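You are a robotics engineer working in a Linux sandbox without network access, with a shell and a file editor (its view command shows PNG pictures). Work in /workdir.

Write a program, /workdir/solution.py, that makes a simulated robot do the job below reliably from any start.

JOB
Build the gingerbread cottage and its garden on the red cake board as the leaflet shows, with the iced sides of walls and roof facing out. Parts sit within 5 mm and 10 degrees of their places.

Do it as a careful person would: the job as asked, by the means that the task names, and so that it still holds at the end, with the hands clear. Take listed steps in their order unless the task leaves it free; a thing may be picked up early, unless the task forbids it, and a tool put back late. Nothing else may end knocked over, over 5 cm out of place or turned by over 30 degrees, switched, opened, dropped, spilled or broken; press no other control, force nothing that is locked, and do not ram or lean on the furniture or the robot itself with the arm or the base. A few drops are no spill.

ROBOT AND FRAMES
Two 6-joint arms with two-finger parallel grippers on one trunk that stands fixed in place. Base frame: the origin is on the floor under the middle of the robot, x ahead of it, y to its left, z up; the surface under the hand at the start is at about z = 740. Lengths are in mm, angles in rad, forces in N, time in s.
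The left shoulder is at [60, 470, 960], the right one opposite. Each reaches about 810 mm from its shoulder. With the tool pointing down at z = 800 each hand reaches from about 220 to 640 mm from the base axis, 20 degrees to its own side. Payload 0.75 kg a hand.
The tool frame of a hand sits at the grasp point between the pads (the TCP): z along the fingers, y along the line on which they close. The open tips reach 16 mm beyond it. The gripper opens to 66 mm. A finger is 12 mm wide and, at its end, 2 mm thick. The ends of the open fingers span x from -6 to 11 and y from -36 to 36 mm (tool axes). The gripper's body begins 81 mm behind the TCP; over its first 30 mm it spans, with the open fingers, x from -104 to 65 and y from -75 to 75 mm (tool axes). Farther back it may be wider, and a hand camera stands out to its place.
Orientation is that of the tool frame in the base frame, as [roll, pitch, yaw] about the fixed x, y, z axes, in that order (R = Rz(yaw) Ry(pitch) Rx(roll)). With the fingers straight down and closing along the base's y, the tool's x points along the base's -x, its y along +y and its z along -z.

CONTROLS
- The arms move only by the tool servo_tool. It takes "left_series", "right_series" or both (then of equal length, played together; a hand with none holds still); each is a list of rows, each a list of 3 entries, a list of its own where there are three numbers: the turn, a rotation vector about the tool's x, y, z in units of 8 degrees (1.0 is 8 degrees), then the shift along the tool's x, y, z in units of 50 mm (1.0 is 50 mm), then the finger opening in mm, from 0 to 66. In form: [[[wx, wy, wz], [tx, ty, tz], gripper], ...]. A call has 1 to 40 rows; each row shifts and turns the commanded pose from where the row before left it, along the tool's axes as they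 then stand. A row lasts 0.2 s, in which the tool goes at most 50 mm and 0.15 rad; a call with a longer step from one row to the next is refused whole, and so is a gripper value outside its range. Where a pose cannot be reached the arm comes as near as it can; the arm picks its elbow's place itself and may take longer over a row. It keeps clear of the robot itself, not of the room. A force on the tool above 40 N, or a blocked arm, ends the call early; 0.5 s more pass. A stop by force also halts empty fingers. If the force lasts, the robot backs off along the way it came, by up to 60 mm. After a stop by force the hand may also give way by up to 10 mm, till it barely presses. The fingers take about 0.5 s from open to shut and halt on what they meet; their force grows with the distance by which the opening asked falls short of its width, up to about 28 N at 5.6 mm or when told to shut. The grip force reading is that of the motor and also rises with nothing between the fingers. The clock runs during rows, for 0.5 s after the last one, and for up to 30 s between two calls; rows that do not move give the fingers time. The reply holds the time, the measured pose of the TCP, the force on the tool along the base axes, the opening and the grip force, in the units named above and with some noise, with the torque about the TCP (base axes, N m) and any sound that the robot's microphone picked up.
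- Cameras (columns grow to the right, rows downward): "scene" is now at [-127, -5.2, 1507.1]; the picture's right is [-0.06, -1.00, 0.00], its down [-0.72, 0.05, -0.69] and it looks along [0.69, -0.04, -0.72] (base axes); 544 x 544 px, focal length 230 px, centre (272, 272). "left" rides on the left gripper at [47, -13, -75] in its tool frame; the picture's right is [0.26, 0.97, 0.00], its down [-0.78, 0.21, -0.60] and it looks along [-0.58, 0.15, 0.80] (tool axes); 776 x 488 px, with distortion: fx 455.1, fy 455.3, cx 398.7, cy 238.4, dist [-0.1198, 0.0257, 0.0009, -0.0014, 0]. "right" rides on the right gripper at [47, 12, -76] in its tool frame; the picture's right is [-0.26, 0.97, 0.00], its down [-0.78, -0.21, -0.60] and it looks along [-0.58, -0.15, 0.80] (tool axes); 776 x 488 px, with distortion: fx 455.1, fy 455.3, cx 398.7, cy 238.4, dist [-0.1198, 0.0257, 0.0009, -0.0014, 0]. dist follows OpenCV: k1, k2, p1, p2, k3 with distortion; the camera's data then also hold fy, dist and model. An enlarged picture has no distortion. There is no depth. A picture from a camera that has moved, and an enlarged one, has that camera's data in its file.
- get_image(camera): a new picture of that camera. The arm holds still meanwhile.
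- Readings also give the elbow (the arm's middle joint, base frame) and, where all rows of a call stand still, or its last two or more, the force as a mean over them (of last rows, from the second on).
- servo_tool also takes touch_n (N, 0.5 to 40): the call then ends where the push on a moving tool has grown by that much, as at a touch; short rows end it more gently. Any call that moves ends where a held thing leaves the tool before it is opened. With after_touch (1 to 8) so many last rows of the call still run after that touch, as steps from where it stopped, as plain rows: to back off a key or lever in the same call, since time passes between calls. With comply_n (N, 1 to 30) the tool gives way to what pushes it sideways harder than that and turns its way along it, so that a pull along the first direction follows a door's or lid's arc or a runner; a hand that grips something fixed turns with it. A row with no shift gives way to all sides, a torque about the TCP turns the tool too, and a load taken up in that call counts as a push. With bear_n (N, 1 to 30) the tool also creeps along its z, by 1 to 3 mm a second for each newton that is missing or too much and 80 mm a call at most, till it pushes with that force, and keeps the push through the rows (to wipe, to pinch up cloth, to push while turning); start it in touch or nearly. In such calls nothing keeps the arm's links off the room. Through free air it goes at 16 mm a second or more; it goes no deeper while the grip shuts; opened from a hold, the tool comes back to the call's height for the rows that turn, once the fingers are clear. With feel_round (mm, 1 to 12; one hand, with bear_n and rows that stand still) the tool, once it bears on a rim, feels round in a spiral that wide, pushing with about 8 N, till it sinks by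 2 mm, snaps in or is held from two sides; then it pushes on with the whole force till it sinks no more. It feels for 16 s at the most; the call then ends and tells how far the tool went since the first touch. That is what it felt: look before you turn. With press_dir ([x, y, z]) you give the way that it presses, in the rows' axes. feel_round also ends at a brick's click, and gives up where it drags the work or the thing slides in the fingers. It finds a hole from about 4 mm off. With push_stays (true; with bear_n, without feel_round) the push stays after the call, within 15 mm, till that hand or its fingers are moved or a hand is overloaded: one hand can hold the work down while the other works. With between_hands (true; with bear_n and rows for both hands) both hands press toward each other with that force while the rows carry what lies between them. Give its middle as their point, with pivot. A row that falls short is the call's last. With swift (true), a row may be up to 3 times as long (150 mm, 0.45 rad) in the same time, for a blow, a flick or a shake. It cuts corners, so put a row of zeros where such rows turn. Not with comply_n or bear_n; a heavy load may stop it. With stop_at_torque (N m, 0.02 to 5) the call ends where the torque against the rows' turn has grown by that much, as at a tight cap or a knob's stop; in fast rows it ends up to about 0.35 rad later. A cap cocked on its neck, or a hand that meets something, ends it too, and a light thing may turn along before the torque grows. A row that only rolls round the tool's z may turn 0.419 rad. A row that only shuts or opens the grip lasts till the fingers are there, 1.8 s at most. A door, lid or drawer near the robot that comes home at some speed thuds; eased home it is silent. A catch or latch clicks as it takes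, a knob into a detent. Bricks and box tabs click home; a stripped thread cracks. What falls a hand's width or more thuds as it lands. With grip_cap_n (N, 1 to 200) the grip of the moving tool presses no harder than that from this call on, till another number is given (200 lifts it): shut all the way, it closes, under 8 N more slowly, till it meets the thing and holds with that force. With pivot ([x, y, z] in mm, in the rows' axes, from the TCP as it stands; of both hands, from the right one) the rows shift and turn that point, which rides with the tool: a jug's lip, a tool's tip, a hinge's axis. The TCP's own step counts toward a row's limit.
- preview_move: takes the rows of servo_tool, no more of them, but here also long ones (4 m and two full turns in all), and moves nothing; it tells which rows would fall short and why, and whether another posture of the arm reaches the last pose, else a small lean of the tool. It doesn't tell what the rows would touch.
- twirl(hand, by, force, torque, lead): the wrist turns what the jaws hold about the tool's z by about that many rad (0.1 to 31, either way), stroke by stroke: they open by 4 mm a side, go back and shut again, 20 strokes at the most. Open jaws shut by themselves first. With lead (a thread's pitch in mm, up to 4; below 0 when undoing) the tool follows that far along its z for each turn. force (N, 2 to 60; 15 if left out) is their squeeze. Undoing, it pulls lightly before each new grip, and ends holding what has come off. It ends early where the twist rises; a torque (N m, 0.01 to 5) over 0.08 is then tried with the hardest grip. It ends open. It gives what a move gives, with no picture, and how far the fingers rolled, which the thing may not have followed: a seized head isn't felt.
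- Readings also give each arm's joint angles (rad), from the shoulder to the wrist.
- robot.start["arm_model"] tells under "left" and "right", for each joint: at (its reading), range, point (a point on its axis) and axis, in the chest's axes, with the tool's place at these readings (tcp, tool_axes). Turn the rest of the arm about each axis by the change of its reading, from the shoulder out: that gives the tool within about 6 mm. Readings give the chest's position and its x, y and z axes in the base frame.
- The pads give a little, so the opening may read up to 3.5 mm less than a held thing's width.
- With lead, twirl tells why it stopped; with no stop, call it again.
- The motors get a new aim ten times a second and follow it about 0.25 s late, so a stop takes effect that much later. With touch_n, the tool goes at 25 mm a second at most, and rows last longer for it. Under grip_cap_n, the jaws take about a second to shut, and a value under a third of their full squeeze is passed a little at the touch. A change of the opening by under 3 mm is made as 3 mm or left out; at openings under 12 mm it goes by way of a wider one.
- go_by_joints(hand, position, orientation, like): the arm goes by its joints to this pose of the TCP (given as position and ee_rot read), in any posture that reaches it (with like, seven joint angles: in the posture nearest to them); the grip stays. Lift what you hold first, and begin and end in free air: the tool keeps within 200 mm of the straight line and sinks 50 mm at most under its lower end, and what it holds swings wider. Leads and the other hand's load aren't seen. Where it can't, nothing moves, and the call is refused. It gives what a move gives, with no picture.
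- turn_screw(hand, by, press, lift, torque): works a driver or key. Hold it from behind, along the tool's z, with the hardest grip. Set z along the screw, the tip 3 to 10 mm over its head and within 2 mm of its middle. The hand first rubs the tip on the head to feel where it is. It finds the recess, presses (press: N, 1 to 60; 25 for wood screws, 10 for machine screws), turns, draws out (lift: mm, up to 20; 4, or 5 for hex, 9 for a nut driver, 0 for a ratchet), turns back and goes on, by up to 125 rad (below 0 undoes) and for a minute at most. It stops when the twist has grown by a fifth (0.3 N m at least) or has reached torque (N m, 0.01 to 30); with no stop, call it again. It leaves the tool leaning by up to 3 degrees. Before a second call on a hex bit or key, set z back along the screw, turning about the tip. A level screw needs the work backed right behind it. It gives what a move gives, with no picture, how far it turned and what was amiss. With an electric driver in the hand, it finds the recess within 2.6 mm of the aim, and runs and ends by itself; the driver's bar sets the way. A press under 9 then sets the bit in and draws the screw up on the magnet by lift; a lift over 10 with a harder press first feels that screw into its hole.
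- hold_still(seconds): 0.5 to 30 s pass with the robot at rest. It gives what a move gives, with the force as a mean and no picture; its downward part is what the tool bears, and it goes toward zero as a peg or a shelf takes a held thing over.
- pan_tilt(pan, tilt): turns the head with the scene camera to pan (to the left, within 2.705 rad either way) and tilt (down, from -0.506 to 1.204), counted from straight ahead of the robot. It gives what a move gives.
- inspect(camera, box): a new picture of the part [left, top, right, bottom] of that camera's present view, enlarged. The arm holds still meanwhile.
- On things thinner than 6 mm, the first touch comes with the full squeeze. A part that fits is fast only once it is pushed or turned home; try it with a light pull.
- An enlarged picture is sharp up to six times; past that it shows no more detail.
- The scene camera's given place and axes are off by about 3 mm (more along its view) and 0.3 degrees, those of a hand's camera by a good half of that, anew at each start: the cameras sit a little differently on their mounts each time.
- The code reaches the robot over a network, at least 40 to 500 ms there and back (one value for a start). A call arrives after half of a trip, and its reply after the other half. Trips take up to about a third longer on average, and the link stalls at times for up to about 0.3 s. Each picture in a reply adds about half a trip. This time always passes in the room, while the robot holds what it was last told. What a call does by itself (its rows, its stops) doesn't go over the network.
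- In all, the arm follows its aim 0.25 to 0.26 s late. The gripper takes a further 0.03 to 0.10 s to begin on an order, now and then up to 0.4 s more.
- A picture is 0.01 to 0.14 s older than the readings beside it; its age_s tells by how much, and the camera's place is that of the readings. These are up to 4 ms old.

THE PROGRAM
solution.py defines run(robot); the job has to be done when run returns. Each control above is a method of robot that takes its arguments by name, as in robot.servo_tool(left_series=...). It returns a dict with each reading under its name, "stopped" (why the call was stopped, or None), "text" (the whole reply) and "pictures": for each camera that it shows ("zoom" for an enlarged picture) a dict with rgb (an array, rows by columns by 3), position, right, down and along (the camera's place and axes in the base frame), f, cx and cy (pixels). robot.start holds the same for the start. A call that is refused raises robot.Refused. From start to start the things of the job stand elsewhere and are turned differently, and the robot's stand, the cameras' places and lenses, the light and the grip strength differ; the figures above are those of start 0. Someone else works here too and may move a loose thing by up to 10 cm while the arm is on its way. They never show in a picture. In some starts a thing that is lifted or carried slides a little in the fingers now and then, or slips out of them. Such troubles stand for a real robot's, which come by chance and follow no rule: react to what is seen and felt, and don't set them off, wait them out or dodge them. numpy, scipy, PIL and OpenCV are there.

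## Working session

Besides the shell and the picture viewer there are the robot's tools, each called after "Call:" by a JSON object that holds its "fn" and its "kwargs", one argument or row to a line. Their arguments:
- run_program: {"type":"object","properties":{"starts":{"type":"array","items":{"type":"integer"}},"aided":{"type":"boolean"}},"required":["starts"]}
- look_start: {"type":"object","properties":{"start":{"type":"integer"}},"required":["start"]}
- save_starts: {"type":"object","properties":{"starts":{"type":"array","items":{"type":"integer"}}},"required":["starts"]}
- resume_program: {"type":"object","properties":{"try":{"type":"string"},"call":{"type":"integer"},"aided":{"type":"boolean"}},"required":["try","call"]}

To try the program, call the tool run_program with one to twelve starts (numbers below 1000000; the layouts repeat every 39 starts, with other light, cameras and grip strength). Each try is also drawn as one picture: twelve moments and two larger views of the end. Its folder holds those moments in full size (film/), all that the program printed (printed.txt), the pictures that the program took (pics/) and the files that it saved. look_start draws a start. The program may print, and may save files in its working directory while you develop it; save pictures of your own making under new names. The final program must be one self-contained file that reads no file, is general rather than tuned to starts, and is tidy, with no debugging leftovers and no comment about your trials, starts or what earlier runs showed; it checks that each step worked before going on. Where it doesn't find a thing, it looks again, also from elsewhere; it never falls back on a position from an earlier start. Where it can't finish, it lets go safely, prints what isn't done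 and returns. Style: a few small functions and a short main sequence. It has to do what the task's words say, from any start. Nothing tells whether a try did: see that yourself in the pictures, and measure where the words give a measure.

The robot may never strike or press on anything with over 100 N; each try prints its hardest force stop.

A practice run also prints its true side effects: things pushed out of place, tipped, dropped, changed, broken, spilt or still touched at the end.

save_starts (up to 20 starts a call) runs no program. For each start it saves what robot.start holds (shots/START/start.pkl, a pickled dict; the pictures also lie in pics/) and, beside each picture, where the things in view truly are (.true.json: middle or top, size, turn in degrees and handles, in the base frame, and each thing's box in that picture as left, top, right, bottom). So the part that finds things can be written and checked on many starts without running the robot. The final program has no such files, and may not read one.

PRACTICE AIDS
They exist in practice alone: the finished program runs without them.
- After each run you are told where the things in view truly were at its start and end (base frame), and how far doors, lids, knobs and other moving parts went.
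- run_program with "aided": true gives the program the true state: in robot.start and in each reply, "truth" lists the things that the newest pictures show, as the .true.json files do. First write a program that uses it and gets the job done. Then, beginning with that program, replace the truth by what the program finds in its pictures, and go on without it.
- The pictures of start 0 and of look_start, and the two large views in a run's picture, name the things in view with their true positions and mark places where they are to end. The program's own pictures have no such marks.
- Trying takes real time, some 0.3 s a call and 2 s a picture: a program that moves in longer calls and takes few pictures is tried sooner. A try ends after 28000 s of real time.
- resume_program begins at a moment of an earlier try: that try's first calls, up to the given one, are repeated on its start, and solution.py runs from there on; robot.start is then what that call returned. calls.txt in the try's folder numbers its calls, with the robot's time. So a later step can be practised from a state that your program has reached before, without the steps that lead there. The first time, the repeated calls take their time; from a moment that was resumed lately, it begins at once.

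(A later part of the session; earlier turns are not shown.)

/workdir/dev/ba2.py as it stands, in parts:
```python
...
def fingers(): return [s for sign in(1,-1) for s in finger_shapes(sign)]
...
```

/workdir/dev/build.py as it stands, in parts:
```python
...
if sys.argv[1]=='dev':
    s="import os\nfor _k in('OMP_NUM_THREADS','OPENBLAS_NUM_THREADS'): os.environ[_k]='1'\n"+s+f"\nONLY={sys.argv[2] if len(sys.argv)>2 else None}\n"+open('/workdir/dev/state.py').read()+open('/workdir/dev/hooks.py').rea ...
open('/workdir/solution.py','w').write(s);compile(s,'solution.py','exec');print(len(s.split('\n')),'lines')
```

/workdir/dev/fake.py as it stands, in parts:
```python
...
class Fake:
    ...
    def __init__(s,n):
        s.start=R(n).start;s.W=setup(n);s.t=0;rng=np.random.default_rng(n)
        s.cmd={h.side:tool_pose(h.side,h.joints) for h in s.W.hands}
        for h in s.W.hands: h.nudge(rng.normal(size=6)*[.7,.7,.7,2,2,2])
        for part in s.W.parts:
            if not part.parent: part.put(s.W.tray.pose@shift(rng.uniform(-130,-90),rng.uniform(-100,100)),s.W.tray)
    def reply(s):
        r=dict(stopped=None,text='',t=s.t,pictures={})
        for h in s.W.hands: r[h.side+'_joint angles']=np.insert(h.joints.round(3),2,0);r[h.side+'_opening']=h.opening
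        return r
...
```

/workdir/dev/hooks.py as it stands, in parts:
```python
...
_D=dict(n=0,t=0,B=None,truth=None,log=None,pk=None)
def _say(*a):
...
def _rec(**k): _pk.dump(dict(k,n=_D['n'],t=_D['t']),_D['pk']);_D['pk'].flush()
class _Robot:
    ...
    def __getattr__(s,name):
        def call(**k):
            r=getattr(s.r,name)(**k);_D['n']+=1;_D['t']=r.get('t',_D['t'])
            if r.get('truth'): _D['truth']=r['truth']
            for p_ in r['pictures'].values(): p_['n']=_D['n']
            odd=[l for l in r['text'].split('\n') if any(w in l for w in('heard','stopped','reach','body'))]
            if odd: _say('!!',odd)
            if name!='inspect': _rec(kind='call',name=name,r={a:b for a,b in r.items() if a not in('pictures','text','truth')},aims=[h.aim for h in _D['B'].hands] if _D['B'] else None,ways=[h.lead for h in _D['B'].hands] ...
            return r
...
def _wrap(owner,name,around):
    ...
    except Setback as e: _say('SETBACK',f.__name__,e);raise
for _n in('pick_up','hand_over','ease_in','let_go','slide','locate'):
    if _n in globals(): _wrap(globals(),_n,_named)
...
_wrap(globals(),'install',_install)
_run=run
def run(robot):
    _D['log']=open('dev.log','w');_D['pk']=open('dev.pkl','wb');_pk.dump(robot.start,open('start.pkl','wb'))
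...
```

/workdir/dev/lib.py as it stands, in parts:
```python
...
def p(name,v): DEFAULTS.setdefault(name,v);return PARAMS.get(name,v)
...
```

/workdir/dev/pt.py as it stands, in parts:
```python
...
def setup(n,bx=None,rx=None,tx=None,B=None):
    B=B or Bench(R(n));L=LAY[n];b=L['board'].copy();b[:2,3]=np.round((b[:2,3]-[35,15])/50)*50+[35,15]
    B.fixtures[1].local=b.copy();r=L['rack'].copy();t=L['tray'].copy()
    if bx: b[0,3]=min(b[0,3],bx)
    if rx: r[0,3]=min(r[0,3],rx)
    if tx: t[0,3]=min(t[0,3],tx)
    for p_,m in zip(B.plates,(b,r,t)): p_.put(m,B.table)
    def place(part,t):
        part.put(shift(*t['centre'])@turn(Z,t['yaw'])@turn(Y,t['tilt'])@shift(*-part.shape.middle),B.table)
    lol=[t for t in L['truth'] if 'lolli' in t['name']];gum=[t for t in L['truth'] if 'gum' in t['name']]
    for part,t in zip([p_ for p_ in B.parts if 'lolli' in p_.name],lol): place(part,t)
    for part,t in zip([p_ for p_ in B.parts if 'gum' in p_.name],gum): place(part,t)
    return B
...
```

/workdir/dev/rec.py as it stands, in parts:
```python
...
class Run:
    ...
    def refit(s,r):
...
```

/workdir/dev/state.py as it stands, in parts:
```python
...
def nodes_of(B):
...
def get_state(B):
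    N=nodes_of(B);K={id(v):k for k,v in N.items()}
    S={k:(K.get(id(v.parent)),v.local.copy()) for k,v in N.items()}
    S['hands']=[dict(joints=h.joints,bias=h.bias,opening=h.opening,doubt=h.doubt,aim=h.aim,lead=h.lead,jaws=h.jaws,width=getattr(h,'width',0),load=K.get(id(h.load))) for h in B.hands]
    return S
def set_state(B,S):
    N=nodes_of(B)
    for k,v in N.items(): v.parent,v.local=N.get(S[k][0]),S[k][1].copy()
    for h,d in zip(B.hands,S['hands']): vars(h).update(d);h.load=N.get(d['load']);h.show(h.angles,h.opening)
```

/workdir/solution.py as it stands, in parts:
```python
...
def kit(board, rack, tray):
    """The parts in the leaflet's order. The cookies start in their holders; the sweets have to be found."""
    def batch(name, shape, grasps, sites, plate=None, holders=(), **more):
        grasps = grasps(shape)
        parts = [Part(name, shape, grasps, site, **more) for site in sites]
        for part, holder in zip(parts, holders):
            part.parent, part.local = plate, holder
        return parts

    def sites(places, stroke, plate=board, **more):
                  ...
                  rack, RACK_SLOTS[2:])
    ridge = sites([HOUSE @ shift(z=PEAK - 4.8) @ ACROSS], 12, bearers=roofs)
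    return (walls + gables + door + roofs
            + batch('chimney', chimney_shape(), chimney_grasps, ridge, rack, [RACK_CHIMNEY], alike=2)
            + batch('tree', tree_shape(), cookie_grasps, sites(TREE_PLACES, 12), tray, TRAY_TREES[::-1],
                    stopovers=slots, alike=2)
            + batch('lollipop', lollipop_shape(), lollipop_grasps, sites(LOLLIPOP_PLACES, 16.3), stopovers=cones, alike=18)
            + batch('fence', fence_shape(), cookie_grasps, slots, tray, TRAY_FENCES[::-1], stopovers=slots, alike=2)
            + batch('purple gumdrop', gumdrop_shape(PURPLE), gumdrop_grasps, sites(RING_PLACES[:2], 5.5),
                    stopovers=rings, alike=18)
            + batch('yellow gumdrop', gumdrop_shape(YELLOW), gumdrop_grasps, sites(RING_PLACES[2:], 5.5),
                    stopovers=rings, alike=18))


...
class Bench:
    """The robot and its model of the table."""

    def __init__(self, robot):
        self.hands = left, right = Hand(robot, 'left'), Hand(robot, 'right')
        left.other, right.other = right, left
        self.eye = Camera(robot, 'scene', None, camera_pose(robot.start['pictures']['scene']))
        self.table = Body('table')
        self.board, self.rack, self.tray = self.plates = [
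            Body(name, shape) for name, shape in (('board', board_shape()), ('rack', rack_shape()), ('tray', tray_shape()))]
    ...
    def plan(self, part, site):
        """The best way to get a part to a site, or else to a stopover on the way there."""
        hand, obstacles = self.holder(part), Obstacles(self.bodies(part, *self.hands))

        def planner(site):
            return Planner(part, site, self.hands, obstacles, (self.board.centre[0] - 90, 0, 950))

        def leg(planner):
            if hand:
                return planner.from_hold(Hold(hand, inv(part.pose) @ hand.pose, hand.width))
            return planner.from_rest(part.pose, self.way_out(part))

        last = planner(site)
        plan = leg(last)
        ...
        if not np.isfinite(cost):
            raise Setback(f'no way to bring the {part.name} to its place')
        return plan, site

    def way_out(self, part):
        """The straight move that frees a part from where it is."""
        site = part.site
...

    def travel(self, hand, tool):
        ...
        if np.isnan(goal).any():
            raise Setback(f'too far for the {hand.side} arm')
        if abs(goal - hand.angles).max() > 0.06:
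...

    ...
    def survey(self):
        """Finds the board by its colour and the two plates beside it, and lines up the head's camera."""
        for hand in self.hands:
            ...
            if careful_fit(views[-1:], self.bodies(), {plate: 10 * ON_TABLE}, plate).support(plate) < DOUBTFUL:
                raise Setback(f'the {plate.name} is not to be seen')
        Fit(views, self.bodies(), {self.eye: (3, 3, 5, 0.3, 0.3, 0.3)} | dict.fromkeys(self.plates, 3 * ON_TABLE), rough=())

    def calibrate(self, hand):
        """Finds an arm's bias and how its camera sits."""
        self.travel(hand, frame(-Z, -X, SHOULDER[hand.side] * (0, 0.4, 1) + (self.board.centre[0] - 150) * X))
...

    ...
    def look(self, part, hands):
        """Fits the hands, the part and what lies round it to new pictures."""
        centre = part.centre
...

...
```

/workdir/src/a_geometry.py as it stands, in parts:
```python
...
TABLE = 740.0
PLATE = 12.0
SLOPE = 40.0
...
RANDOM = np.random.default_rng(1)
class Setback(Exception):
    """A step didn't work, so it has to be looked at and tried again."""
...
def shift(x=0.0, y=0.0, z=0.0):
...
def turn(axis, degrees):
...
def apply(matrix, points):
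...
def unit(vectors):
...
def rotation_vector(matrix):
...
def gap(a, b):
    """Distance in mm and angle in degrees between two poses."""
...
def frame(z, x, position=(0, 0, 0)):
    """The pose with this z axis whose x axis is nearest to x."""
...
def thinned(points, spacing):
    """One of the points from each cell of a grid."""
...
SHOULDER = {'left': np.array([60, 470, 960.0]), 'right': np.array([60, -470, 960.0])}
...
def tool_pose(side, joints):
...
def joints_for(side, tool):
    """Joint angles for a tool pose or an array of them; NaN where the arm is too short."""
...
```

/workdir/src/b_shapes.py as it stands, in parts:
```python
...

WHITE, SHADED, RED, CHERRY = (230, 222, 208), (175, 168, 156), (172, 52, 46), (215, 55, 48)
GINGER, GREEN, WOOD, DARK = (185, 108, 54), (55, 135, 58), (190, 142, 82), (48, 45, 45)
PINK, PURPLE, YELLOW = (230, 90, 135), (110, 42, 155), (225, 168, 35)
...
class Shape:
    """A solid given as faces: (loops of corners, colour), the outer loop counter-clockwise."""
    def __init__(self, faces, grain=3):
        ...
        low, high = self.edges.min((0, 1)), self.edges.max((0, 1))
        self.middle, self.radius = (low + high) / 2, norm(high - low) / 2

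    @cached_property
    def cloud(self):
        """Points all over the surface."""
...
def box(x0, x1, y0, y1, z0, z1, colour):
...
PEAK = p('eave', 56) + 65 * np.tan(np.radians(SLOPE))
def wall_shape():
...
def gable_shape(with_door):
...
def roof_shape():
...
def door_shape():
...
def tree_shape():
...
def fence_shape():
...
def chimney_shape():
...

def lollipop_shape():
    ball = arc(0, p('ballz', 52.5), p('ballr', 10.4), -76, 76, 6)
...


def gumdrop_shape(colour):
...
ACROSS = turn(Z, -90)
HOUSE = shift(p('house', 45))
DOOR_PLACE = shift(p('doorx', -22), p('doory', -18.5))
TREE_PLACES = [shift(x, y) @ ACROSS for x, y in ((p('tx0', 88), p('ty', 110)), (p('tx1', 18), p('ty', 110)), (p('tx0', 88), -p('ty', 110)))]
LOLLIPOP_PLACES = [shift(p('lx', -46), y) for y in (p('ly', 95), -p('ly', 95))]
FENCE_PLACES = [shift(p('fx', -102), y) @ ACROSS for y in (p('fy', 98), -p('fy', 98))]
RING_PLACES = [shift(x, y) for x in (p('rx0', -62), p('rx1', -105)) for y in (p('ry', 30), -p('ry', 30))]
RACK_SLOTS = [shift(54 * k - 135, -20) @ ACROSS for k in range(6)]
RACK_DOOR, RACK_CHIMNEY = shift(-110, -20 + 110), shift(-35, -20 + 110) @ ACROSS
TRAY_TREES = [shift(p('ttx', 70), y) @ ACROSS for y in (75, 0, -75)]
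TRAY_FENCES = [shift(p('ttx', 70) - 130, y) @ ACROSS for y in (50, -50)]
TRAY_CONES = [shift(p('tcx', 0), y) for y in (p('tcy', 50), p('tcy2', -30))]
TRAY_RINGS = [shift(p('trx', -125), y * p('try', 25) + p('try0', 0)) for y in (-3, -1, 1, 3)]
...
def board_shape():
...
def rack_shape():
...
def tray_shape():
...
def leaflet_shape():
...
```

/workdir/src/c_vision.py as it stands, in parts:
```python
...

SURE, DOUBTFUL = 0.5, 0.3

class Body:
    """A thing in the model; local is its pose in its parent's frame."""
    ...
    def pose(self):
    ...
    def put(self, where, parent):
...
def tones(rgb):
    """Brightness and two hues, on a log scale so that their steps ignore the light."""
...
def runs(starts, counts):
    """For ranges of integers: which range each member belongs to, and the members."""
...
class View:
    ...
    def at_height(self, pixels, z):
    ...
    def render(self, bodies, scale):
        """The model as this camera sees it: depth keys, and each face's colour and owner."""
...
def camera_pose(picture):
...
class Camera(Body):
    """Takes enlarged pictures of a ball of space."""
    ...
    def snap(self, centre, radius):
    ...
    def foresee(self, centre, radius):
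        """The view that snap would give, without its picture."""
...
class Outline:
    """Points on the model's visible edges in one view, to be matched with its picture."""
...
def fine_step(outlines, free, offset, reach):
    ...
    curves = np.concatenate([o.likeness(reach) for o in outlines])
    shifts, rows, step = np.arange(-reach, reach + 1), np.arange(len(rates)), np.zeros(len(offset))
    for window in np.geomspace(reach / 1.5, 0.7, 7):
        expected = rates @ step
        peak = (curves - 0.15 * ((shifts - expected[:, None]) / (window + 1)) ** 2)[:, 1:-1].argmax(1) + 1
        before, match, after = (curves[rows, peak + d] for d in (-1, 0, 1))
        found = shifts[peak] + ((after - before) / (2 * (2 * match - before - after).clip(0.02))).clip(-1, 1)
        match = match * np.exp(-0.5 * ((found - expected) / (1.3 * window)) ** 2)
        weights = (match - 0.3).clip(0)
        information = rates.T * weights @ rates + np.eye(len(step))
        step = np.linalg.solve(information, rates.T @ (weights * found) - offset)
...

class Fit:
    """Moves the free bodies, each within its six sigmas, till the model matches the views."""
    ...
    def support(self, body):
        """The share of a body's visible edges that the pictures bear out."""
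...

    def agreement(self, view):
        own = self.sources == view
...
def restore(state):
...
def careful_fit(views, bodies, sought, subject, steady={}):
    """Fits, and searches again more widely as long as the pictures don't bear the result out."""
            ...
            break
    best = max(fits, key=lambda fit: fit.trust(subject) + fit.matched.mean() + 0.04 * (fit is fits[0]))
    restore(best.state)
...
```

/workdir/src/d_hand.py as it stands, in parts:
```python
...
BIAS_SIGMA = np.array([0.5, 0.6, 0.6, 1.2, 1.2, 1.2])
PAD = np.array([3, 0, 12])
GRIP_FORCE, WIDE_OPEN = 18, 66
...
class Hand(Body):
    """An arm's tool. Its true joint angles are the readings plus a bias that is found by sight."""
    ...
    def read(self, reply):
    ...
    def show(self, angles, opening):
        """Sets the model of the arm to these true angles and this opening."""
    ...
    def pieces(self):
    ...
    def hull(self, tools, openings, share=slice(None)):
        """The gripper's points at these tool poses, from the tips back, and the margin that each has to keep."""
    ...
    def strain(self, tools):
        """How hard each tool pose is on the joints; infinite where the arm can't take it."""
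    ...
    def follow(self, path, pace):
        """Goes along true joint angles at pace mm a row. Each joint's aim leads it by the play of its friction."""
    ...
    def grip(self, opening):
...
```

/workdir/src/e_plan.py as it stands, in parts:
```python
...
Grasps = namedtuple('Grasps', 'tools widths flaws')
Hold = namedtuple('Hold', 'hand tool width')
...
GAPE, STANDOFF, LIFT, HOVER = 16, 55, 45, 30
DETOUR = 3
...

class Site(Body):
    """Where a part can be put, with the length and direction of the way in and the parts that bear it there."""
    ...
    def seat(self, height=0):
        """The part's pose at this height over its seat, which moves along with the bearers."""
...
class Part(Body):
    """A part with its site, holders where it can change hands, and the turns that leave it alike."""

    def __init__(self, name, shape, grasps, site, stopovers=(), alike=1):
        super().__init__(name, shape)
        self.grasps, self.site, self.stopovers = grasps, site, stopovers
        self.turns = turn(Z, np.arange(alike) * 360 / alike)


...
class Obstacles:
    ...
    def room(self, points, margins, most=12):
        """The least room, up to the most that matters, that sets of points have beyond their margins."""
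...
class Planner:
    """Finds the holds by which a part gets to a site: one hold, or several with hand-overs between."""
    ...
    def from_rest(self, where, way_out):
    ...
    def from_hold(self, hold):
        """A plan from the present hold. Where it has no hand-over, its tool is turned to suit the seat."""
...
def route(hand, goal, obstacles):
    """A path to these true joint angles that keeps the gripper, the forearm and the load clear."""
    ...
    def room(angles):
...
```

```bash
cd /workdir && cat > dev/bench.py <<'E'
# bench.py runs... : refits the recorded looks and compares with the truth
from rec import *
import collections
rows=[];t0=time.time();step=int(os.environ.get('STEP',1))
for run in sys.argv[1:]:
    R=Run(run);E=[]
    for r in R.fits[::step]:
        if not r['subject'] or r['subject'][0]!='p' or not r['truth'] or r['support']<.2 or 'true' in r: continue
        part=R.N[r['subject']]
        if os.environ.get('ONLY') and os.environ['ONLY'] not in part.name: continue
        V,f=R.refit(r)
        c=min(r['truth'],key=lambda t:norm(np.array(t['centre'])-part.centre));e=part.centre-c['centre']
        if norm(e)<20: E.append((part.name,e,f.support(part),min(f.agreement(v) for v in V),f.sigmas[0]/list(r['sought'].values())[0][0],r['n']))
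    m=np.median([e[1] for e in E],0)
    rows+=[(e[0],norm(e[1]-m),*e[2:],run) for e in E]
for name in sorted({r[0] for r in rows}):
    A=np.array([r[1:5] for r in rows if r[0]==name]);print(f'{name:15s} n {len(A):3d} err mean {A[:,0].mean():.2f} p90 {np.percentile(A[:,0],90):.1f} max {A[:,0].max():.1f} | sup mean {A[:,1].mean():.2f} min {A[:,1].min():.2f} | agr min {A[:,2].min():.2f} wide {(A[:,3]>1.1).sum()}')
print('worst',[(r[6],r[5],round(float(r[1]),1)) for r in sorted(rows,key=lambda r:-r[1])[:5]],f'{time.time()-t0:.0f}s')
E
cp src/c_vision.py tmp/c_old.py; python dev/bench.py 012_start28 012_start21 012_start17
```

```text
door            n  43 err mean 3.53 p90 12.3 max 13.4 | sup mean 0.48 min 0.21 | agr min 0.34 wide 9
door gable      n  25 err mean 0.95 p90 1.3 max 1.4 | sup mean 0.71 min 0.55 | agr min 0.60 wide 1
roof panel      n  22 err mean 0.95 p90 1.4 max 2.0 | sup mean 0.69 min 0.55 | agr min 0.48 wide 0
side wall       n  61 err mean 1.15 p90 1.9 max 3.3 | sup mean 0.63 min 0.44 | agr min 0.46 wide 4
window gable    n  31 err mean 1.87 p90 3.2 max 5.9 | sup mean 0.59 min 0.42 | agr min 0.38 wide 5
worst [('012_start28', 338, 13.4), ('012_start28', 332, 12.8), ('012_start28', 334, 12.4), ('012_start28', 340, 12.4), ('012_start28', 330, 12.3)] 116s
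```

```bash
cd /workdir && python - <<'E'
s=open('src/c_vision.py').read()
s=s.replace("""    shifts, rows, step = np.arange(-reach, reach + 1), np.arange(len(rates)), np.zeros(len(offset))
    for window in np.geomspace(reach / 1.5, 0.7, 7):
        expected = rates @ step
        peak = (curves - 0.15 * ((shifts - expected[:, None]) / (window + 1)) ** 2)[:, 1:-1].argmax(1) + 1
""","""    slack = np.concatenate([p('slack', 0.4) * o.view.focal / o.scale / o.depths for o in outlines])
    shifts, rows, step = np.arange(-reach, reach + 1), np.arange(len(rates)), np.zeros(len(offset))
    for window in np.hypot.outer(np.geomspace(reach / 1.5, 0.7, 7), slack):
        expected = rates @ step
        peak = (curves - 0.15 * ((shifts[:, None] - expected) / (window + 1)).T ** 2)[:, 1:-1].argmax(1) + 1
""")
s=s.replace("weights = (match - 0.3).clip(0)\n","weights = (match - 0.3).clip(0) / (1 + p('slw', 1) * slack ** 2)\n")
open('src/c_vision.py','w').write(s)
s=open('dev/bench.py').read()
s=s.replace("or 'true' in r:","or (run=='012_start28' and r['n']>322):").replace("rows=[];","PARAMS.update(eval(os.environ.get('P','{}')));rows=[];")
open('dev/bench.py','w').write(s)
E
sed -i 's/(172, 52, 46), (215, 55, 48)/(172, 52, 46), (150, 30, 25)/' src/b_shapes.py
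(P="dict(slack=0.0)" python dev/bench.py 012_start28 012_start21 012_start17 > tmp/o1 & P="dict(slack=0.4)" python dev/bench.py 012_start28 012_start21 012_start17 > tmp/o2; wait; P="dict(slack=0.7)" python dev/bench.py 012_start28 012_start21 012_start17 > tmp/o3 & P="dict(slack=0.4,slw=0)" python dev/bench.py 012_start28 012_start21 012_start17 > tmp/o4; wait); cat tmp/o1 tmp/o2 tmp/o3 tmp/o4
```

```text
door            n  25 err mean 2.11 p90 3.5 max 4.2 | sup mean 0.53 min 0.29 | agr min 0.34 wide 6
door gable      n  26 err mean 1.00 p90 1.4 max 1.8 | sup mean 0.71 min 0.55 | agr min 0.60 wide 2
roof panel      n  22 err mean 0.99 p90 1.6 max 2.1 | sup mean 0.70 min 0.55 | agr min 0.47 wide 0
side wall       n  61 err mean 1.24 p90 2.3 max 6.5 | sup mean 0.64 min 0.45 | agr min 0.44 wide 4
window gable    n  31 err mean 2.01 p90 3.2 max 5.9 | sup mean 0.59 min 0.43 | agr min 0.39 wide 3
worst [('012_start17', 88, 6.5), ('012_start21', 191, 5.9), ('012_start28', 204, 4.9), ('012_start21', 187, 4.6), ('012_start28', 320, 4.2)] 101s
door            n  25 err mean 2.14 p90 3.2 max 4.4 | sup mean 0.58 min 0.31 | agr min 0.41 wide 5
door gable      n  26 err mean 0.94 p90 1.4 max 1.8 | sup mean 0.75 min 0.56 | agr min 0.63 wide 2
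roof panel      n  22 err mean 1.00 p90 1.6 max 2.0 | sup mean 0.72 min 0.60 | agr min 0.50 wide 0
side wall       n  61 err mean 1.14 p90 2.2 max 3.5 | sup mean 0.67 min 0.47 | agr min 0.50 wide 1
window gable    n  31 err mean 1.88 p90 3.4 max 5.2 | sup mean 0.64 min 0.46 | agr min 0.43 wide 1
worst [('012_start28', 204, 5.2), ('012_start21', 187, 4.5), ('012_start21', 245, 4.4), ('012_start21', 191, 4.3), ('012_start28', 320, 4.1)] 81s
door            n  25 err mean 1.89 p90 2.7 max 3.6 | sup mean 0.63 min 0.27 | agr min 0.44 wide 1
door gable      n  26 err mean 0.93 p90 1.3 max 1.8 | sup mean 0.79 min 0.60 | agr min 0.66 wide 2
roof panel      n  22 err mean 1.04 p90 1.8 max 2.3 | sup mean 0.75 min 0.66 | agr min 0.54 wide 0
side wall       n  61 err mean 1.26 p90 2.2 max 4.0 | sup mean 0.70 min 0.53 | agr min 0.52 wide 1
window gable    n  31 err mean 1.78 p90 3.5 max 4.5 | sup mean 0.68 min 0.50 | agr min 0.46 wide 0
worst [('012_start21', 187, 4.5), ('012_start21', 191, 4.4), ('012_start17', 88, 4.0), ('012_start21', 245, 3.6), ('012_start28', 200, 3.5)] 73s
door            n  25 err mean 1.99 p90 2.8 max 4.4 | sup mean 0.59 min 0.31 | agr min 0.41 wide 4
door gable      n  26 err mean 1.03 p90 1.5 max 1.6 | sup mean 0.75 min 0.59 | agr min 0.64 wide 2
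roof panel      n  22 err mean 1.00 p90 1.7 max 2.2 | sup mean 0.73 min 0.61 | agr min 0.51 wide 0
side wall       n  61 err mean 1.13 p90 1.9 max 4.1 | sup mean 0.67 min 0.46 | agr min 0.50 wide 1
window gable    n  31 err mean 2.01 p90 3.8 max 5.4 | sup mean 0.64 min 0.45 | agr min 0.44 wide 0
worst [('012_start28', 204, 5.4), ('012_start21', 187, 4.7), ('012_start21', 191, 4.5), ('012_start21', 245, 4.4), ('012_start28', 108, 4.1)] 82s
```

```bash
cd /workdir && python - <<'E'
import re
def sub(path,a,b,cnt=1):
    s=open(path).read();assert s.count(a)>=1,(path,a);open(path,'w').write(s.replace(a,b) if cnt==0 else s.replace(a,b,cnt))
V='src/c_vision.py'
sub(V,"p('slack', 0.4)","0.6");sub(V,"(1 + p('slw', 1) * slack ** 2)","(1 + slack ** 2 / 2)")
sub(V,"SURE, DOUBTFUL = 0.5, 0.3","SURE, DOUBTFUL = 0.52, 0.33")
sub(V,"0.04 * (fit is fits[0])","0.07 * (fit is fits[0])")
sub(V,'''    def agreement(self, view):''','''    def evidence(self, body):
        return (self.matched[self.owners == body] - DOUBTFUL).sum()

    def agreement(self, view):''')
open(V,'a').write('''

def colour_map(view, bodies, colour):
    """For each pixel, from -1 to 1, how much better this colour explains it than the model does."""
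    keys, colours, _ = view.render(bodies, 1)
    real, drawn, wanted = (tones(rgb)[..., 1:] for rgb in (view.rgb, colours[keys & 0xFFFF], np.float32([[colour]])))
    real = real - np.median(real - drawn, (0, 1))
    return ((norm(real - drawn, axis=2).clip(max=0.5) - norm(real - wanted, axis=2)) / 0.15).clip(-1, 1)


def patches(image):
    """The pixels of each patch in a colour map, the largest patch first."""
    mask = cv2.morphologyEx(np.uint8(image > 0.3), cv2.MORPH_OPEN, np.ones((3, 3)))
    count, labels = cv2.connectedComponents(cv2.dilate(mask, np.ones((3, 3))))
    return sorted((np.argwhere(labels == k)[:, ::-1] + 0.5 for k in range(1, count)), key=len, reverse=True)


def guesses(views, bodies, shape, spot, count=600):
    """Poses for the heart of a shape, near a spot, in which it covers its colour in the views; the best first."""
    maps = [cv2.GaussianBlur(colour_map(view, bodies, shape.colour), (0, 0), 1.5) for view in views]
    points = RANDOM.choice(shape.bulk.cloud, 120) - shape.heart
    corners = thinned(shape.cloud, shape.radius / 3) - shape.heart

    def merit(poses):
        total = 0
        for view, image in zip(views, maps):
            pixels = view.pixels(apply(poses, points))
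            offsets = pixels - pixels.mean(1, keepdims=True)
            columns, rows = pixels.clip(0, view.size - 1).astype(int).T
            total += np.sqrt(np.linalg.det(offsets.swapaxes(1, 2) @ offsets)) * (image[rows, columns].mean(0) + 0.3)
        return total - abs(total) * (TABLE - 3 - apply(poses, corners)[..., 2].min(1)).clip(0) / 10

    poses = pose(Rotation.random(count, RANDOM).as_matrix(), spot + RANDOM.normal(size=(count, 3)) * 12)
    merits = merit(poses)
    for width in np.geomspace(1, 0.06, 60):
        steps = RANDOM.normal(size=(2, count, 3)) * width * RANDOM.random((2, count, 1))
        trials = poses @ pose(Rotation.from_rotvec(0.6 * steps[0]).as_matrix(), 12 * steps[1])
        poses, merits = np.concatenate([poses, trials]), np.stack([merits, merit(trials)])
        winners = np.arange(count) + count * merits.argmax(0)
        winners = winners[np.argsort(-merits.max(0))][np.arange(count) % int(0.95 * count)]
        poses, merits = poses[winners], merits.flat[winners]
    return poses[merits > 0.8 * merits.max()]
''')
S='src/b_shapes.py'
sub(S,'''        self.middle, self.radius = (low + high) / 2, norm(high - low) / 2
''','''        self.middle, self.radius, self.colour = (low + high) / 2, norm(high - low) / 2, faces[0][1]

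    @cached_property
    def bulk(self):
        """The faces that have the main colour."""
        return Shape([face for face in self.faces if face[1] == self.colour])

    @cached_property
    def heart(self):
        return self.bulk.cloud.mean(0)
''')
E
cat > src/f_bench.py <<'E'


# ---------------------------------------------------------------- the table and what is on it

ON_TABLE = np.array([1, 1, 0.01, 0.01, 0.01, 0.35])
RESTING = np.array([1.5, 1.5, 1, 2, 2, 2])
SIGHT = 105


def plates(table):
    """The cake board, the rack and the tray, each with the rings or the holder by which it can be drawn."""
    board, rack, tray = board_shape(), rack_shape(), tray_shape()
    return [Part(name, shape, grasps, Site(table, np.eye(4), 0), leeway=2 * ON_TABLE) for name, shape, grasps in (
        ('board', board, handles([RING_PLACES[2] @ shift(y=-30)], 42)),
        ('rack', rack, handles(RACK_SLOTS[:2], 18)),
        ('tray', tray, handles([TRAY_RINGS[1] @ shift(y=25)], 33)))]


def kit(board, rack, tray):
    """The parts in the leaflet's order. The cookies start in their holders; the sweets have to be found."""
    def batch(name, shape, grasps, sites, plate=None, holders=(), **more):
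        grasps = grasps(shape)
        parts = [Part(name, shape, grasps, site, **more) for site in sites]
        for part, holder in zip(parts, holders):
            part.parent, part.local = plate, holder
        return parts

    def sites(places, stroke, plate=board, **more):
        return [Site(plate, place, stroke, **more) for place in places]

    sides, ends = HOUSE @ turn(Z, [180, 0]), HOUSE @ turn(Z, [-90, 90]) @ shift(y=-45)
    slopes = sides @ shift(z=PEAK) @ turn(X, SLOPE - 90) @ shift(y=-3, z=-91.7)
    slots, cones, rings = sites(FENCE_PLACES, 11.5), sites(TRAY_CONES, 16.3, tray), sites(TRAY_RINGS, 4, tray)
    walls = batch('side wall', wall_shape(), cookie_grasps, sites(sides @ shift(y=-45), 9), rack, RACK_SLOTS[:2])
    front, back = sites(ends, 66, bearers=walls)
    gables = (batch('door gable', gable_shape(True), cookie_grasps, [front], rack, RACK_SLOTS[4:])
              + batch('window gable', gable_shape(False), cookie_grasps, [back], rack, RACK_SLOTS[5:]))
    door = batch('door', door_shape(), cookie_grasps, sites([DOOR_PLACE], 11.5), rack, [RACK_DOOR],
                 stopovers=slots, alike=2)
    roofs = batch('roof panel', roof_shape(), cookie_grasps, sites(slopes, 10, way_out=-Y, bearers=gables),
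                  rack, RACK_SLOTS[2:])
    ridge = sites([HOUSE @ shift(z=PEAK - 4.8) @ ACROSS], 12, bearers=roofs)
    return (walls + gables + door + roofs
            + batch('chimney', chimney_shape(), chimney_grasps, ridge, rack, [RACK_CHIMNEY], alike=2)
            + batch('tree', tree_shape(), cookie_grasps, sites(TREE_PLACES, 12), tray, TRAY_TREES[::-1],
                    stopovers=slots, alike=2)
            + batch('lollipop', lollipop_shape(), lollipop_grasps, sites(LOLLIPOP_PLACES, 16.3), stopovers=cones, alike=18)
            + batch('fence', fence_shape(), cookie_grasps, slots, tray, TRAY_FENCES[::-1], stopovers=slots, alike=2)
            + batch('purple gumdrop', gumdrop_shape(PURPLE), gumdrop_grasps, sites(RING_PLACES[:2], 5.5),
                    stopovers=rings, alike=18)
            + batch('yellow gumdrop', gumdrop_shape(YELLOW), gumdrop_grasps, sites(RING_PLACES[2:], 5.5),
                    stopovers=rings, alike=18))


class Bench:
    """The robot and its model of the table."""

    def __init__(self, robot):
        self.hands = left, right = Hand(robot, 'left'), Hand(robot, 'right')
        left.other, right.other = right, left
        self.eye = Camera(robot, 'scene', None, camera_pose(robot.start['pictures']['scene']))
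        self.table = Body('table')
        self.board, self.rack, self.tray = self.plates = plates(self.table)
        self.fixtures = [Body('trunk', Shape(box(60, 180, -600, 600, 825, 835, DARK), 12), sharp=False),
                         Body('leaflet', leaflet_shape(), sharp=False)]
        self.parts = kit(*self.plates)

    def bodies(self, *left_out):
        """All that has been found, but for these bodies."""
        arms = [piece for hand in self.hands if hand not in left_out for piece in hand.pieces()]
        things = [thing for thing in self.plates + self.parts if thing.parent and self.holder(thing) not in left_out]
        return arms + [thing for thing in things if thing not in left_out] + self.fixtures

    def holder(self, part):
        return next((hand for hand in self.hands if hand.load is part), None)

    def is_free(self, site):
        return all(norm((part.centre - site.pose[:3, 3])[:2]) > 25 for part in self.parts if part.parent)

    def plan(self, part, site):
        """The best way to get a part to a site, or else to a stopover on the way there."""
        hand, obstacles = self.holder(part), Obstacles(self.bodies(part, *self.hands))

        def planner(site):
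            return Planner(part, site, self.hands, obstacles, (self.board.centre[0] - 90, 0, 950))

        def leg(planner):
            if hand:
                return planner.from_hold(Hold(hand, inv(part.pose) @ hand.pose, hand.width))
            return planner.from_rest(part.pose, self.way_out(part))

        last = planner(site)
        plan = leg(last)
        options = [(plan.cost, plan, site)]
        for stop in filter(self.is_free, part.stopovers):
            if min(cost for cost, *_ in options) > 2 * DETOUR + 1:
                plan = leg(planner(stop))
                options.append((plan.cost + DETOUR + last.from_rest(stop.pose, LIFT * Z).cost, plan, stop))
        cost, plan, site = min(options, key=lambda option: option[0])
        if not np.isfinite(cost):
            raise Setback(f'no way to bring the {part.name} to its place')
        return plan, site

    def way_out(self, part):
        """The straight move that frees a part from where it is."""
        site = part.site
        if norm((part.pose - site.pose)[:3, 3]) < site.stroke + 5:
            return (site.seat(site.stroke + HOVER) - site.seat())[:3, 3]
        return LIFT * Z

    def travel(self, hand, tool):
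        goal = joints_for(hand.side, tool)
        if np.isnan(goal).any():
            raise Setback(f'too far for the {hand.side} arm')
        if abs(goal - hand.angles).max() > 0.06:
            hand.follow(route(hand, goal, Obstacles(self.bodies(hand))), pace=38)

    def park(self, *hands):
        for hand in hands:
            self.travel(hand, frame(-Z, -X, SHOULDER[hand.side] + (240, 0, 50)))

    def find_plate(self, plate):
        view = self.eye.snap(plate.centre, 200)
        if careful_fit([view], self.bodies(), {plate: 10 * ON_TABLE}, plate).support(plate) < DOUBTFUL:
            raise Setback(f'the {plate.name} is not to be seen')
        return view

    def survey(self):
        """Finds the board by its colour and the two plates beside it, and lines up the head's camera."""
        self.park(*self.hands)
        view = self.eye.snap((480, 0, TABLE), 450)
        spots = view.at_height(patches(colour_map(view, self.fixtures[:1], RED))[0], TABLE + PLATE)
        middle = (spots.min(0) + spots.max(0)) / 2
        for plate, side in zip(self.plates, (0, 1, -1)):
            plate.put(shift(*middle + side * 287 * Y - abs(side) * 10 * X), self.table)
        self.fixtures[1].local = shift(*middle)
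        views = [self.find_plate(plate) for plate in self.plates]
        Fit(views, self.bodies(), {self.eye: (3, 3, 5, 0.3, 0.3, 0.3)} | dict.fromkeys(self.plates, 3 * ON_TABLE), rough=())
        for plate in self.plates:
            plate.site.local = plate.local

    def calibrate(self, hand):
        """Finds an arm's bias and how its camera sits."""
        self.travel(hand, frame(-Z, -X, SHOULDER[hand.side] * (0, 0.4, 1) + (self.board.centre[0] - 150) * X))
        views = [self.eye.snap(hand.fingers[0].centre, SIGHT), hand.camera.snap(hand.pose[:3, 3], SIGHT)]
        for doubt in (3, 1):
            careful_fit(views, self.bodies(), {hand: doubt * BIAS_SIGMA, hand.camera: (1.5, 1.5, 1.5, 0.05, 0.05, 0.05)},
                        hand.fingers[0])
        self.park(hand)

    def snaps(self, body, hands):
        radius = max(body.shape.radius, SIGHT)
        return [camera.snap(body.centre, radius) for camera in [self.eye] + [hand.camera for hand in hands]]

    def look(self, part, hands):
        """Fits the hands, the part and what lies round it to new pictures."""
        holder, wobble = self.holder(part), 3 if part.is_round else 1
        free = {hand: hand.doubt * BIAS_SIGMA for hand in hands}
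        free |= {holder.pinch: (2, 0.3, 2, wobble, 3, wobble)} if holder else {part: part.leeway}
        near = {body: 0.3 * RESTING for body in part.site.bearers if norm(body.centre - part.centre) < 150}
        near |= {plate: 0.5 * ON_TABLE for plate in self.plates if 0 < norm(plate.centre - part.centre) < 190}
        fit = careful_fit(self.snaps(part, hands), self.bodies(), free, part, near)
        for hand in hands:
            hand.doubt = 0.3
        return fit

    def viewpoint(self, hand, part, clear_of=()):
        """The pose of a free hand in which its camera adds most to what the head sees of a part."""
        centre, obstacles = part.centre, Obstacles([*self.bodies(hand), *clear_of])
        ways = RANDOM.normal(size=(6000, 3))
        ways[:, 2] = abs(ways[:, 2]) + 0.4
        eyes = centre + unit(ways) * RANDOM.uniform(240, 420, (6000, 1))
        tools = frame(centre - eyes, RANDOM.normal(size=eyes.shape), eyes) @ inv(hand.camera.local)
        strains = hand.strain(tools)
        tools = tools[np.argsort(strains + RANDOM.random(6000))[:min(np.isfinite(strains).sum(), 80)]]
        points, margins = hand.hull(tools, np.full(len(tools), WIDE_OPEN))
        tools = tools[obstacles.room(points[:, ::4], margins[::4], 45) >= 45][:20]
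        free, blurs = {part: np.full(6, 3.0), hand: BIAS_SIGMA}, []
        for tool in tools:
            hand.show(joints_for(hand.side, tool), WIDE_OPEN)
            views = [camera.foresee(centre, SIGHT) for camera in (self.eye, hand.camera)]
            rates = np.concatenate([Outline(view, self.bodies(), 4).rates(free) for view in views])
            blurs.append(np.diag(inv(rates.T @ rates + np.eye(12)))[:6].sum())
        hand.show(hand.angles, hand.opening)
        return tools[np.argmin(blurs)] if blurs else None

    def watch(self, part, foreseen=None):
        """Brings a free hand's camera to bear on a part, as it will be with its holder in the foreseen pose.

        Gives the hands that see it.
        """
        holder, clear_of = self.holder(part), []
        hand = holder.other if holder else min(self.hands, key=lambda hand: norm(SHOULDER[hand.side] - part.centre))
        if foreseen is not None:
            clear_of = [Body(piece.name, piece.shape, None, piece.pose) for piece in holder.pieces()]
            holder.show(joints_for(holder.side, foreseen), holder.opening)
        tool = self.viewpoint(hand, part, clear_of)
        hand.other.show(hand.other.angles, hand.other.opening)
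        if tool is not None:
            if not holder:
                self.park(hand.other)
            hand.grip(WIDE_OPEN)
            self.travel(hand, tool)
        return [hand] * (tool is not None) + [holder] * bool(holder)

    def views_of_table(self):
        """Pictures of the whole table, from the head first and then from the hands."""
        self.park(*self.hands)
        yield self.eye.snap(self.board.site.pose[:3, 3], 450)
        for plate in self.plates:
            for hand in self.watch(plate):
                self.look(plate, [hand])
                yield hand.camera.snap(plate.centre, 300)

    def sightings(self, part, view):
        """Spots on the table where a view shows a part's colour that the model doesn't account for."""
        found = patches(colour_map(view, self.bodies(part), part.shape.colour))
        spots = [view.at_height(patch.mean(0), TABLE + 20) for patch in found]
        return [spot for spot in spots if (abs(spot - self.board.site.pose[:3, 3] + 25 * X) < (215, 550, 50)).all()][:3]

    def identify(self, part, spot):
        """Fits a part in any pose near a spot to pictures from two sides, and tells whether it is there."""
        holder, heart, former = self.holder(part), shift(*part.shape.heart), part.pose
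        pivot = Body('pivot', None, self.table, former @ heart if norm(part.centre - spot) < 30 else shift(*spot))
        part.put(pivot.pose @ inv(heart), holder.pinch if holder else self.table)
        hands = self.watch(part)
        views = self.snaps(part, hands)
        Fit(views, self.bodies(part), {hand: hand.doubt * BIAS_SIGMA for hand in hands} or {self.table: ON_TABLE / 100})
        starts, fits = [former @ heart], []
        for guess in guesses(views, self.bodies(part), part.shape, spot):
            distances, degrees = gap(guess @ part.turns[:, None], np.array(starts))
            if len(starts) < 30 and ((distances > 8) | (degrees > 22)).all():
                starts.append(guess)
        part.parent, part.local = pivot, inv(heart)
        for pivot.local in starts:
            fits.append(Fit(views, self.bodies(), {pivot: (2, 2, 2, 10, 10, 10)}))
        best = max(fits, key=lambda fit: fit.evidence(part))
        restore(best.state)
        part.put(part.pose, holder.pinch if holder else self.under(part))
        if best.support(part) < 0.45:
            part.put(former, holder.pinch if holder else None)
        return best.support(part) >= 0.45

    def under(self, part):
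        """The plate that a part lies on, or the table."""
        for plate in self.plates:
            if (abs(apply(inv(plate.pose) @ part.pose, part.shape.heart)[:2]) < plate.shape.edges.max((0, 1))[:2]).all():
                return plate
        return self.table

    def find(self, part):
        """Makes sure of where a part is: where it was thought to be, or else anywhere on the table."""
        holder = self.holder(part)
        if part.parent and (self.look(part, [holder] * bool(holder)).support(part) > DOUBTFUL
                            or self.identify(part, part.centre)):
            return
        if holder or not any(self.identify(part, spot) for view in self.views_of_table() for spot in self.sightings(part, view)):
            raise Setback(f'the {part.name} is not to be found')
E
python - <<'E'
def sub(path,a,b):
    s=open(path).read();assert s.count(a)==1,(path,a,s.count(a));open(path,'w').write(s.replace(a,b))
P='/workdir/src/e_plan.py'
sub(P,'''    def __init__(self, name, shape, grasps, site, stopovers=(), alike=1):
        super().__init__(name, shape)
        self.grasps, self.site, self.stopovers = grasps, site, stopovers
        self.turns = turn(Z, np.arange(alike) * 360 / alike)
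''','''    def __init__(self, name, shape, grasps, site, stopovers=(), alike=1, leeway=(1.5, 1.5, 1, 2, 2, 2)):
        super().__init__(name, shape)
        self.grasps, self.site, self.stopovers, self.leeway = grasps, site, stopovers, leeway
        self.turns, self.is_round = turn(Z, np.arange(alike) * 360 / alike), alike > 2
''')
sub(P,'''class Site(Body):''','''def handles(places, width):
    """Pinches from above on what stands at these places of a plate."""
    leans = (turn(X, [-10, 0, 10])[:, None] @ turn(Y, [-20, -10, 0, 10, 20])).reshape(-1, 1, 4, 4) @ turn(Z, [0, 180])
    leans = shift(z=5) @ leans.reshape(-1, 4, 4) @ frame(-Z, X) @ shift(*-PAD)
    tools = np.concatenate([place @ leans for place in places])
    return Grasps(tools, np.full(len(tools), width), 10 * (1 + tools[:, 2, 2]))


class Site(Body):''')
E
cat > dev/x2.py <<'E'


def experiment(robot):
    bench=Bench(robot);bench.survey();bench.calibrate(bench.hands[1])
    view=next(bench.views_of_table())
    for i,part in enumerate(bench.parts):
        if not part.parent:
            ok=any(bench.identify(part,spot) for spot in bench.sightings(part,view))
            _say('FOUND',i,part.name,ok)
    bench.find(bench.parts[7])
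E
python - <<'E'
s=open('/workdir/dev/hooks.py').read()
s=s.replace("_run=run\n","""def _snaps(f,s,body,hands):
    _D['views']=f(s,body,hands);_D['pre']=get_state(s);return _D['views']
_wrap(Bench,'snaps',_snaps)
def _identify(f,s,part,spot):
    t=_tm.process_time();former=(part.parent is not None,part.pose);r=f(s,part,spot);K={id(v):k for k,v in nodes_of(s).items()};tr=''
    if _D['truth']:
        c=min(_D['truth'],key=lambda t:norm(np.array(t['centre'])-part.centre));tr=f"est-true {part.centre-c['centre']} tilt {c['tilt']} {c['name']}"
    _rec(kind='fit',what='identify',spot=spot,former=former,pre=_D['pre'],post=get_state(s),views=[(K[id(v.camera)],v.n) for v in _D['views']],subject=K[id(part)],truth=_D['truth'],support=0,ok=r)
    _say(f'identify {part.name} {r} at {part.centre} tilt {np.degrees(np.arccos(part.pose[2,2])):.0f} on',part.parent and part.parent.name,f'cpu {_tm.process_time()-t:.1f}',tr);return r
_wrap(Bench,'identify',_identify)
_run=run
""")
s=s.replace("for _n in('pick_up','hand_over','ease_in','let_go','slide','locate'):","for _n in('pick_up','hand_over','ease_in','let_go','slide'):")
open('/workdir/dev/hooks.py','w').write(s)
s=open('/workdir/dev/state.py').read()
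s=s.replace("    S['hands']=","    S['homes']=[p.site.local for p in B.plates]\n    S['hands']=").replace("    for h,d in zip","    for p_,m in zip(B.plates,S.get('homes',[])): p_.site.local=m\n    for h,d in zip")
open('/workdir/dev/state.py','w').write(s)
E
cat dev/x1.py | head -5; python dev/build.py dev None dev/x2.py && time python dev/fake.py 9 && grep -v '   ' tmp/fake/dev.log | cut -c1-200
```

```text
def experiment(robot):
    B=Bench(robot);B.survey()
    for h in B.hands: B.calibrate(h)
    c=B.board.centre;rng=np.random.default_rng(int(c[1]+500))
1675 lines
rp(rows, progress, joint) for joint in np.transpose(aims)]))
    ~~~~~~~~~^^^^^^^^^^^^^^^^^^^^^^^^^^^^^^^^^^^^^^^^^^^^^^^^^^^^^^^^^^^^^^^^^^^^^^^^^^^^^^^^^^^^^
  File "solution.py", line 873, in play
    self.read(reply)
    ~~~~~~~~~^^^^^^^
  File "solution.py", line 819, in read
    self.joints, self.opening = joint_readings(reply, self.side), reply[self.side + '_opening']
                                ~~~~~~~~~~~~~~^^^^^^^^^^^^^^^^^^
  File "solution.py", line 799, in joint_readings
    return joints + np.linalg.pinv((beside - here).T) @ (reply[side + '_position'] - here) / 1000
                                                         ~~~~~^^^^^^^^^^^^^^^^^^^^
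KeyError: 'left_position'

[1 4s] Traceback (most recent call last):
  File "solution.py", line 1662, in run
  File "solution.py", line 1668, in experiment
  File "solution.py", line 1284, in survey
  File "solution.py", line 1274, in park
  File "solution.py", line 1595, in <lambda>
  File "solution.py", line 1621, in _travel
  File "solution.py", line 1270, in travel
  File "solution.py", line 895, in follow
  File "solution.py", line 873, in play
  File "solution.py", line 819, in read
  File "solution.py", line 799, in joint_readings
KeyError: 'left_position'

[1 4s] END cpu 2.614907769
real	0m2.857s
user	0m2.360s
sys	0m0.363s
```

```bash
cd /workdir && python - <<'E'
s=open('dev/fake.py').read()
s=s.replace("r[h.side+'_opening']=h.opening","r[h.side+'_opening']=h.opening;r[h.side+'_position']=tool_pose(h.side,h.joints)[:3,3]")
s=s.replace("for part in s.W.parts:\n                        c=","for part in s.W.parts+s.W.plates:\n                        c=")
open('dev/fake.py','w').write(s)
s=open('dev/pt.py').read()
s=s.replace("    for p_,m in zip(B.plates,(b,r,t)): p_.put(m,B.table)","    for p_,m in zip(B.plates,(b,r,t)): p_.put(m,B.table);p_.site.local=m")
open('dev/pt.py','w').write(s)
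E
time python dev/fake.py 9 && grep -v '   ' tmp/fake/dev.log | cut -c1-200
```

```text
None], np.array(starts))
                         ~~~^^^^^^^^^^^^^^^^^^^^^^^^^^^^^^^^^^^^^^^^^^^^^^^
  File "solution.py", line 61, in gap
    return norm((a - b)[..., :3, 3], axis=-1), np.degrees(norm(rotation_vector(inv(a) @ b), axis=-1))
                                                               ~~~~~~~~~~~~~~~^^^^^^^^^^^^
  File "solution.py", line 56, in rotation_vector
    return Rotation.from_matrix(matrix[..., :3, :3]).as_rotvec()
           ~~~~~~~~~~~~~~~~~~~~^^^^^^^^^^^^^^^^^^^^^
  File "scipy/spatial/transform/_rotation.pyx", line 1128, in scipy.spatial.transform._rotation.Rotation.from_matrix
ValueError: Expected `matrix` to have shape (3, 3) or (N, 3, 3), got (18, 1, 3, 3)

[14 19s] Traceback (most recent call last):
  File "solution.py", line 1662, in run
  File "solution.py", line 1672, in experiment
  File "solution.py", line 1672, in <genexpr>
  File "solution.py", line 1595, in <lambda>
  File "solution.py", line 1653, in _identify
  File "solution.py", line 1385, in identify
  File "solution.py", line 61, in gap
  File "solution.py", line 56, in rotation_vector
  File "scipy/spatial/transform/_rotation.pyx", line 1128, in scipy.spatial.transform._rotation.Rotation.from_matrix
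ValueError: Expected `matrix` to have shape (3, 3) or (N, 3, 3), got (18, 1, 3, 3)

[14 19s] END cpu 5.693715758
real	0m5.909s
user	0m5.444s
sys	0m0.374s
```

```bash
cd /workdir && python - <<'E'
def sub(path,a,b):
    s=open(path).read();assert s.count(a)==1,(path,a,s.count(a));open(path,'w').write(s.replace(a,b))
sub('src/a_geometry.py',"    return norm((a - b)[..., :3, 3], axis=-1), np.degrees(norm(rotation_vector(inv(a) @ b), axis=-1))",
"    cosine = ((a * b)[..., :3, :3].sum((-1, -2)) - 1) / 2\n    return norm((a - b)[..., :3, 3], axis=-1), np.degrees(np.arccos(cosine.clip(-1, 1)))")
E
python dev/build.py dev None dev/x2.py && time python dev/fake.py 9 && grep -v '   ' tmp/fake/dev.log | cut -c1-200
```

```text
1676 lines
[14 19s] identify lollipop True at [ 462.7 -158.1  758.3] tilt 79 on tray cpu 1.9 
[14 19s] FOUND 11 lollipop True
[17 27s] identify lollipop True at [ 560.3 -206.5  781.8] tilt 61 on table cpu 2.1 
[17 27s] FOUND 12 lollipop True
[21 37s] FOUND 15 purple gumdrop True
[25 48s] identify purple gumdrop True at [ 389.7 -121.6  761.1] tilt 3 on tray cpu 2.2 
[25 48s] FOUND 16 purple gumdrop True
[29 60s] identify yellow gumdrop True at [ 332.4 -166.3  758.2] tilt 34 on tray cpu 2.1 
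[29 60s] FOUND 17 yellow gumdrop True
[33 73s] identify yellow gumdrop True at [ 306.8 -182.8  757.7] tilt 59 on tray cpu 2.1 
[33 73s] FOUND 18 yellow gumdrop True
[34 73s] END cpu 16.895751825
real	0m17.252s
user	0m16.688s
sys	0m0.302s
```

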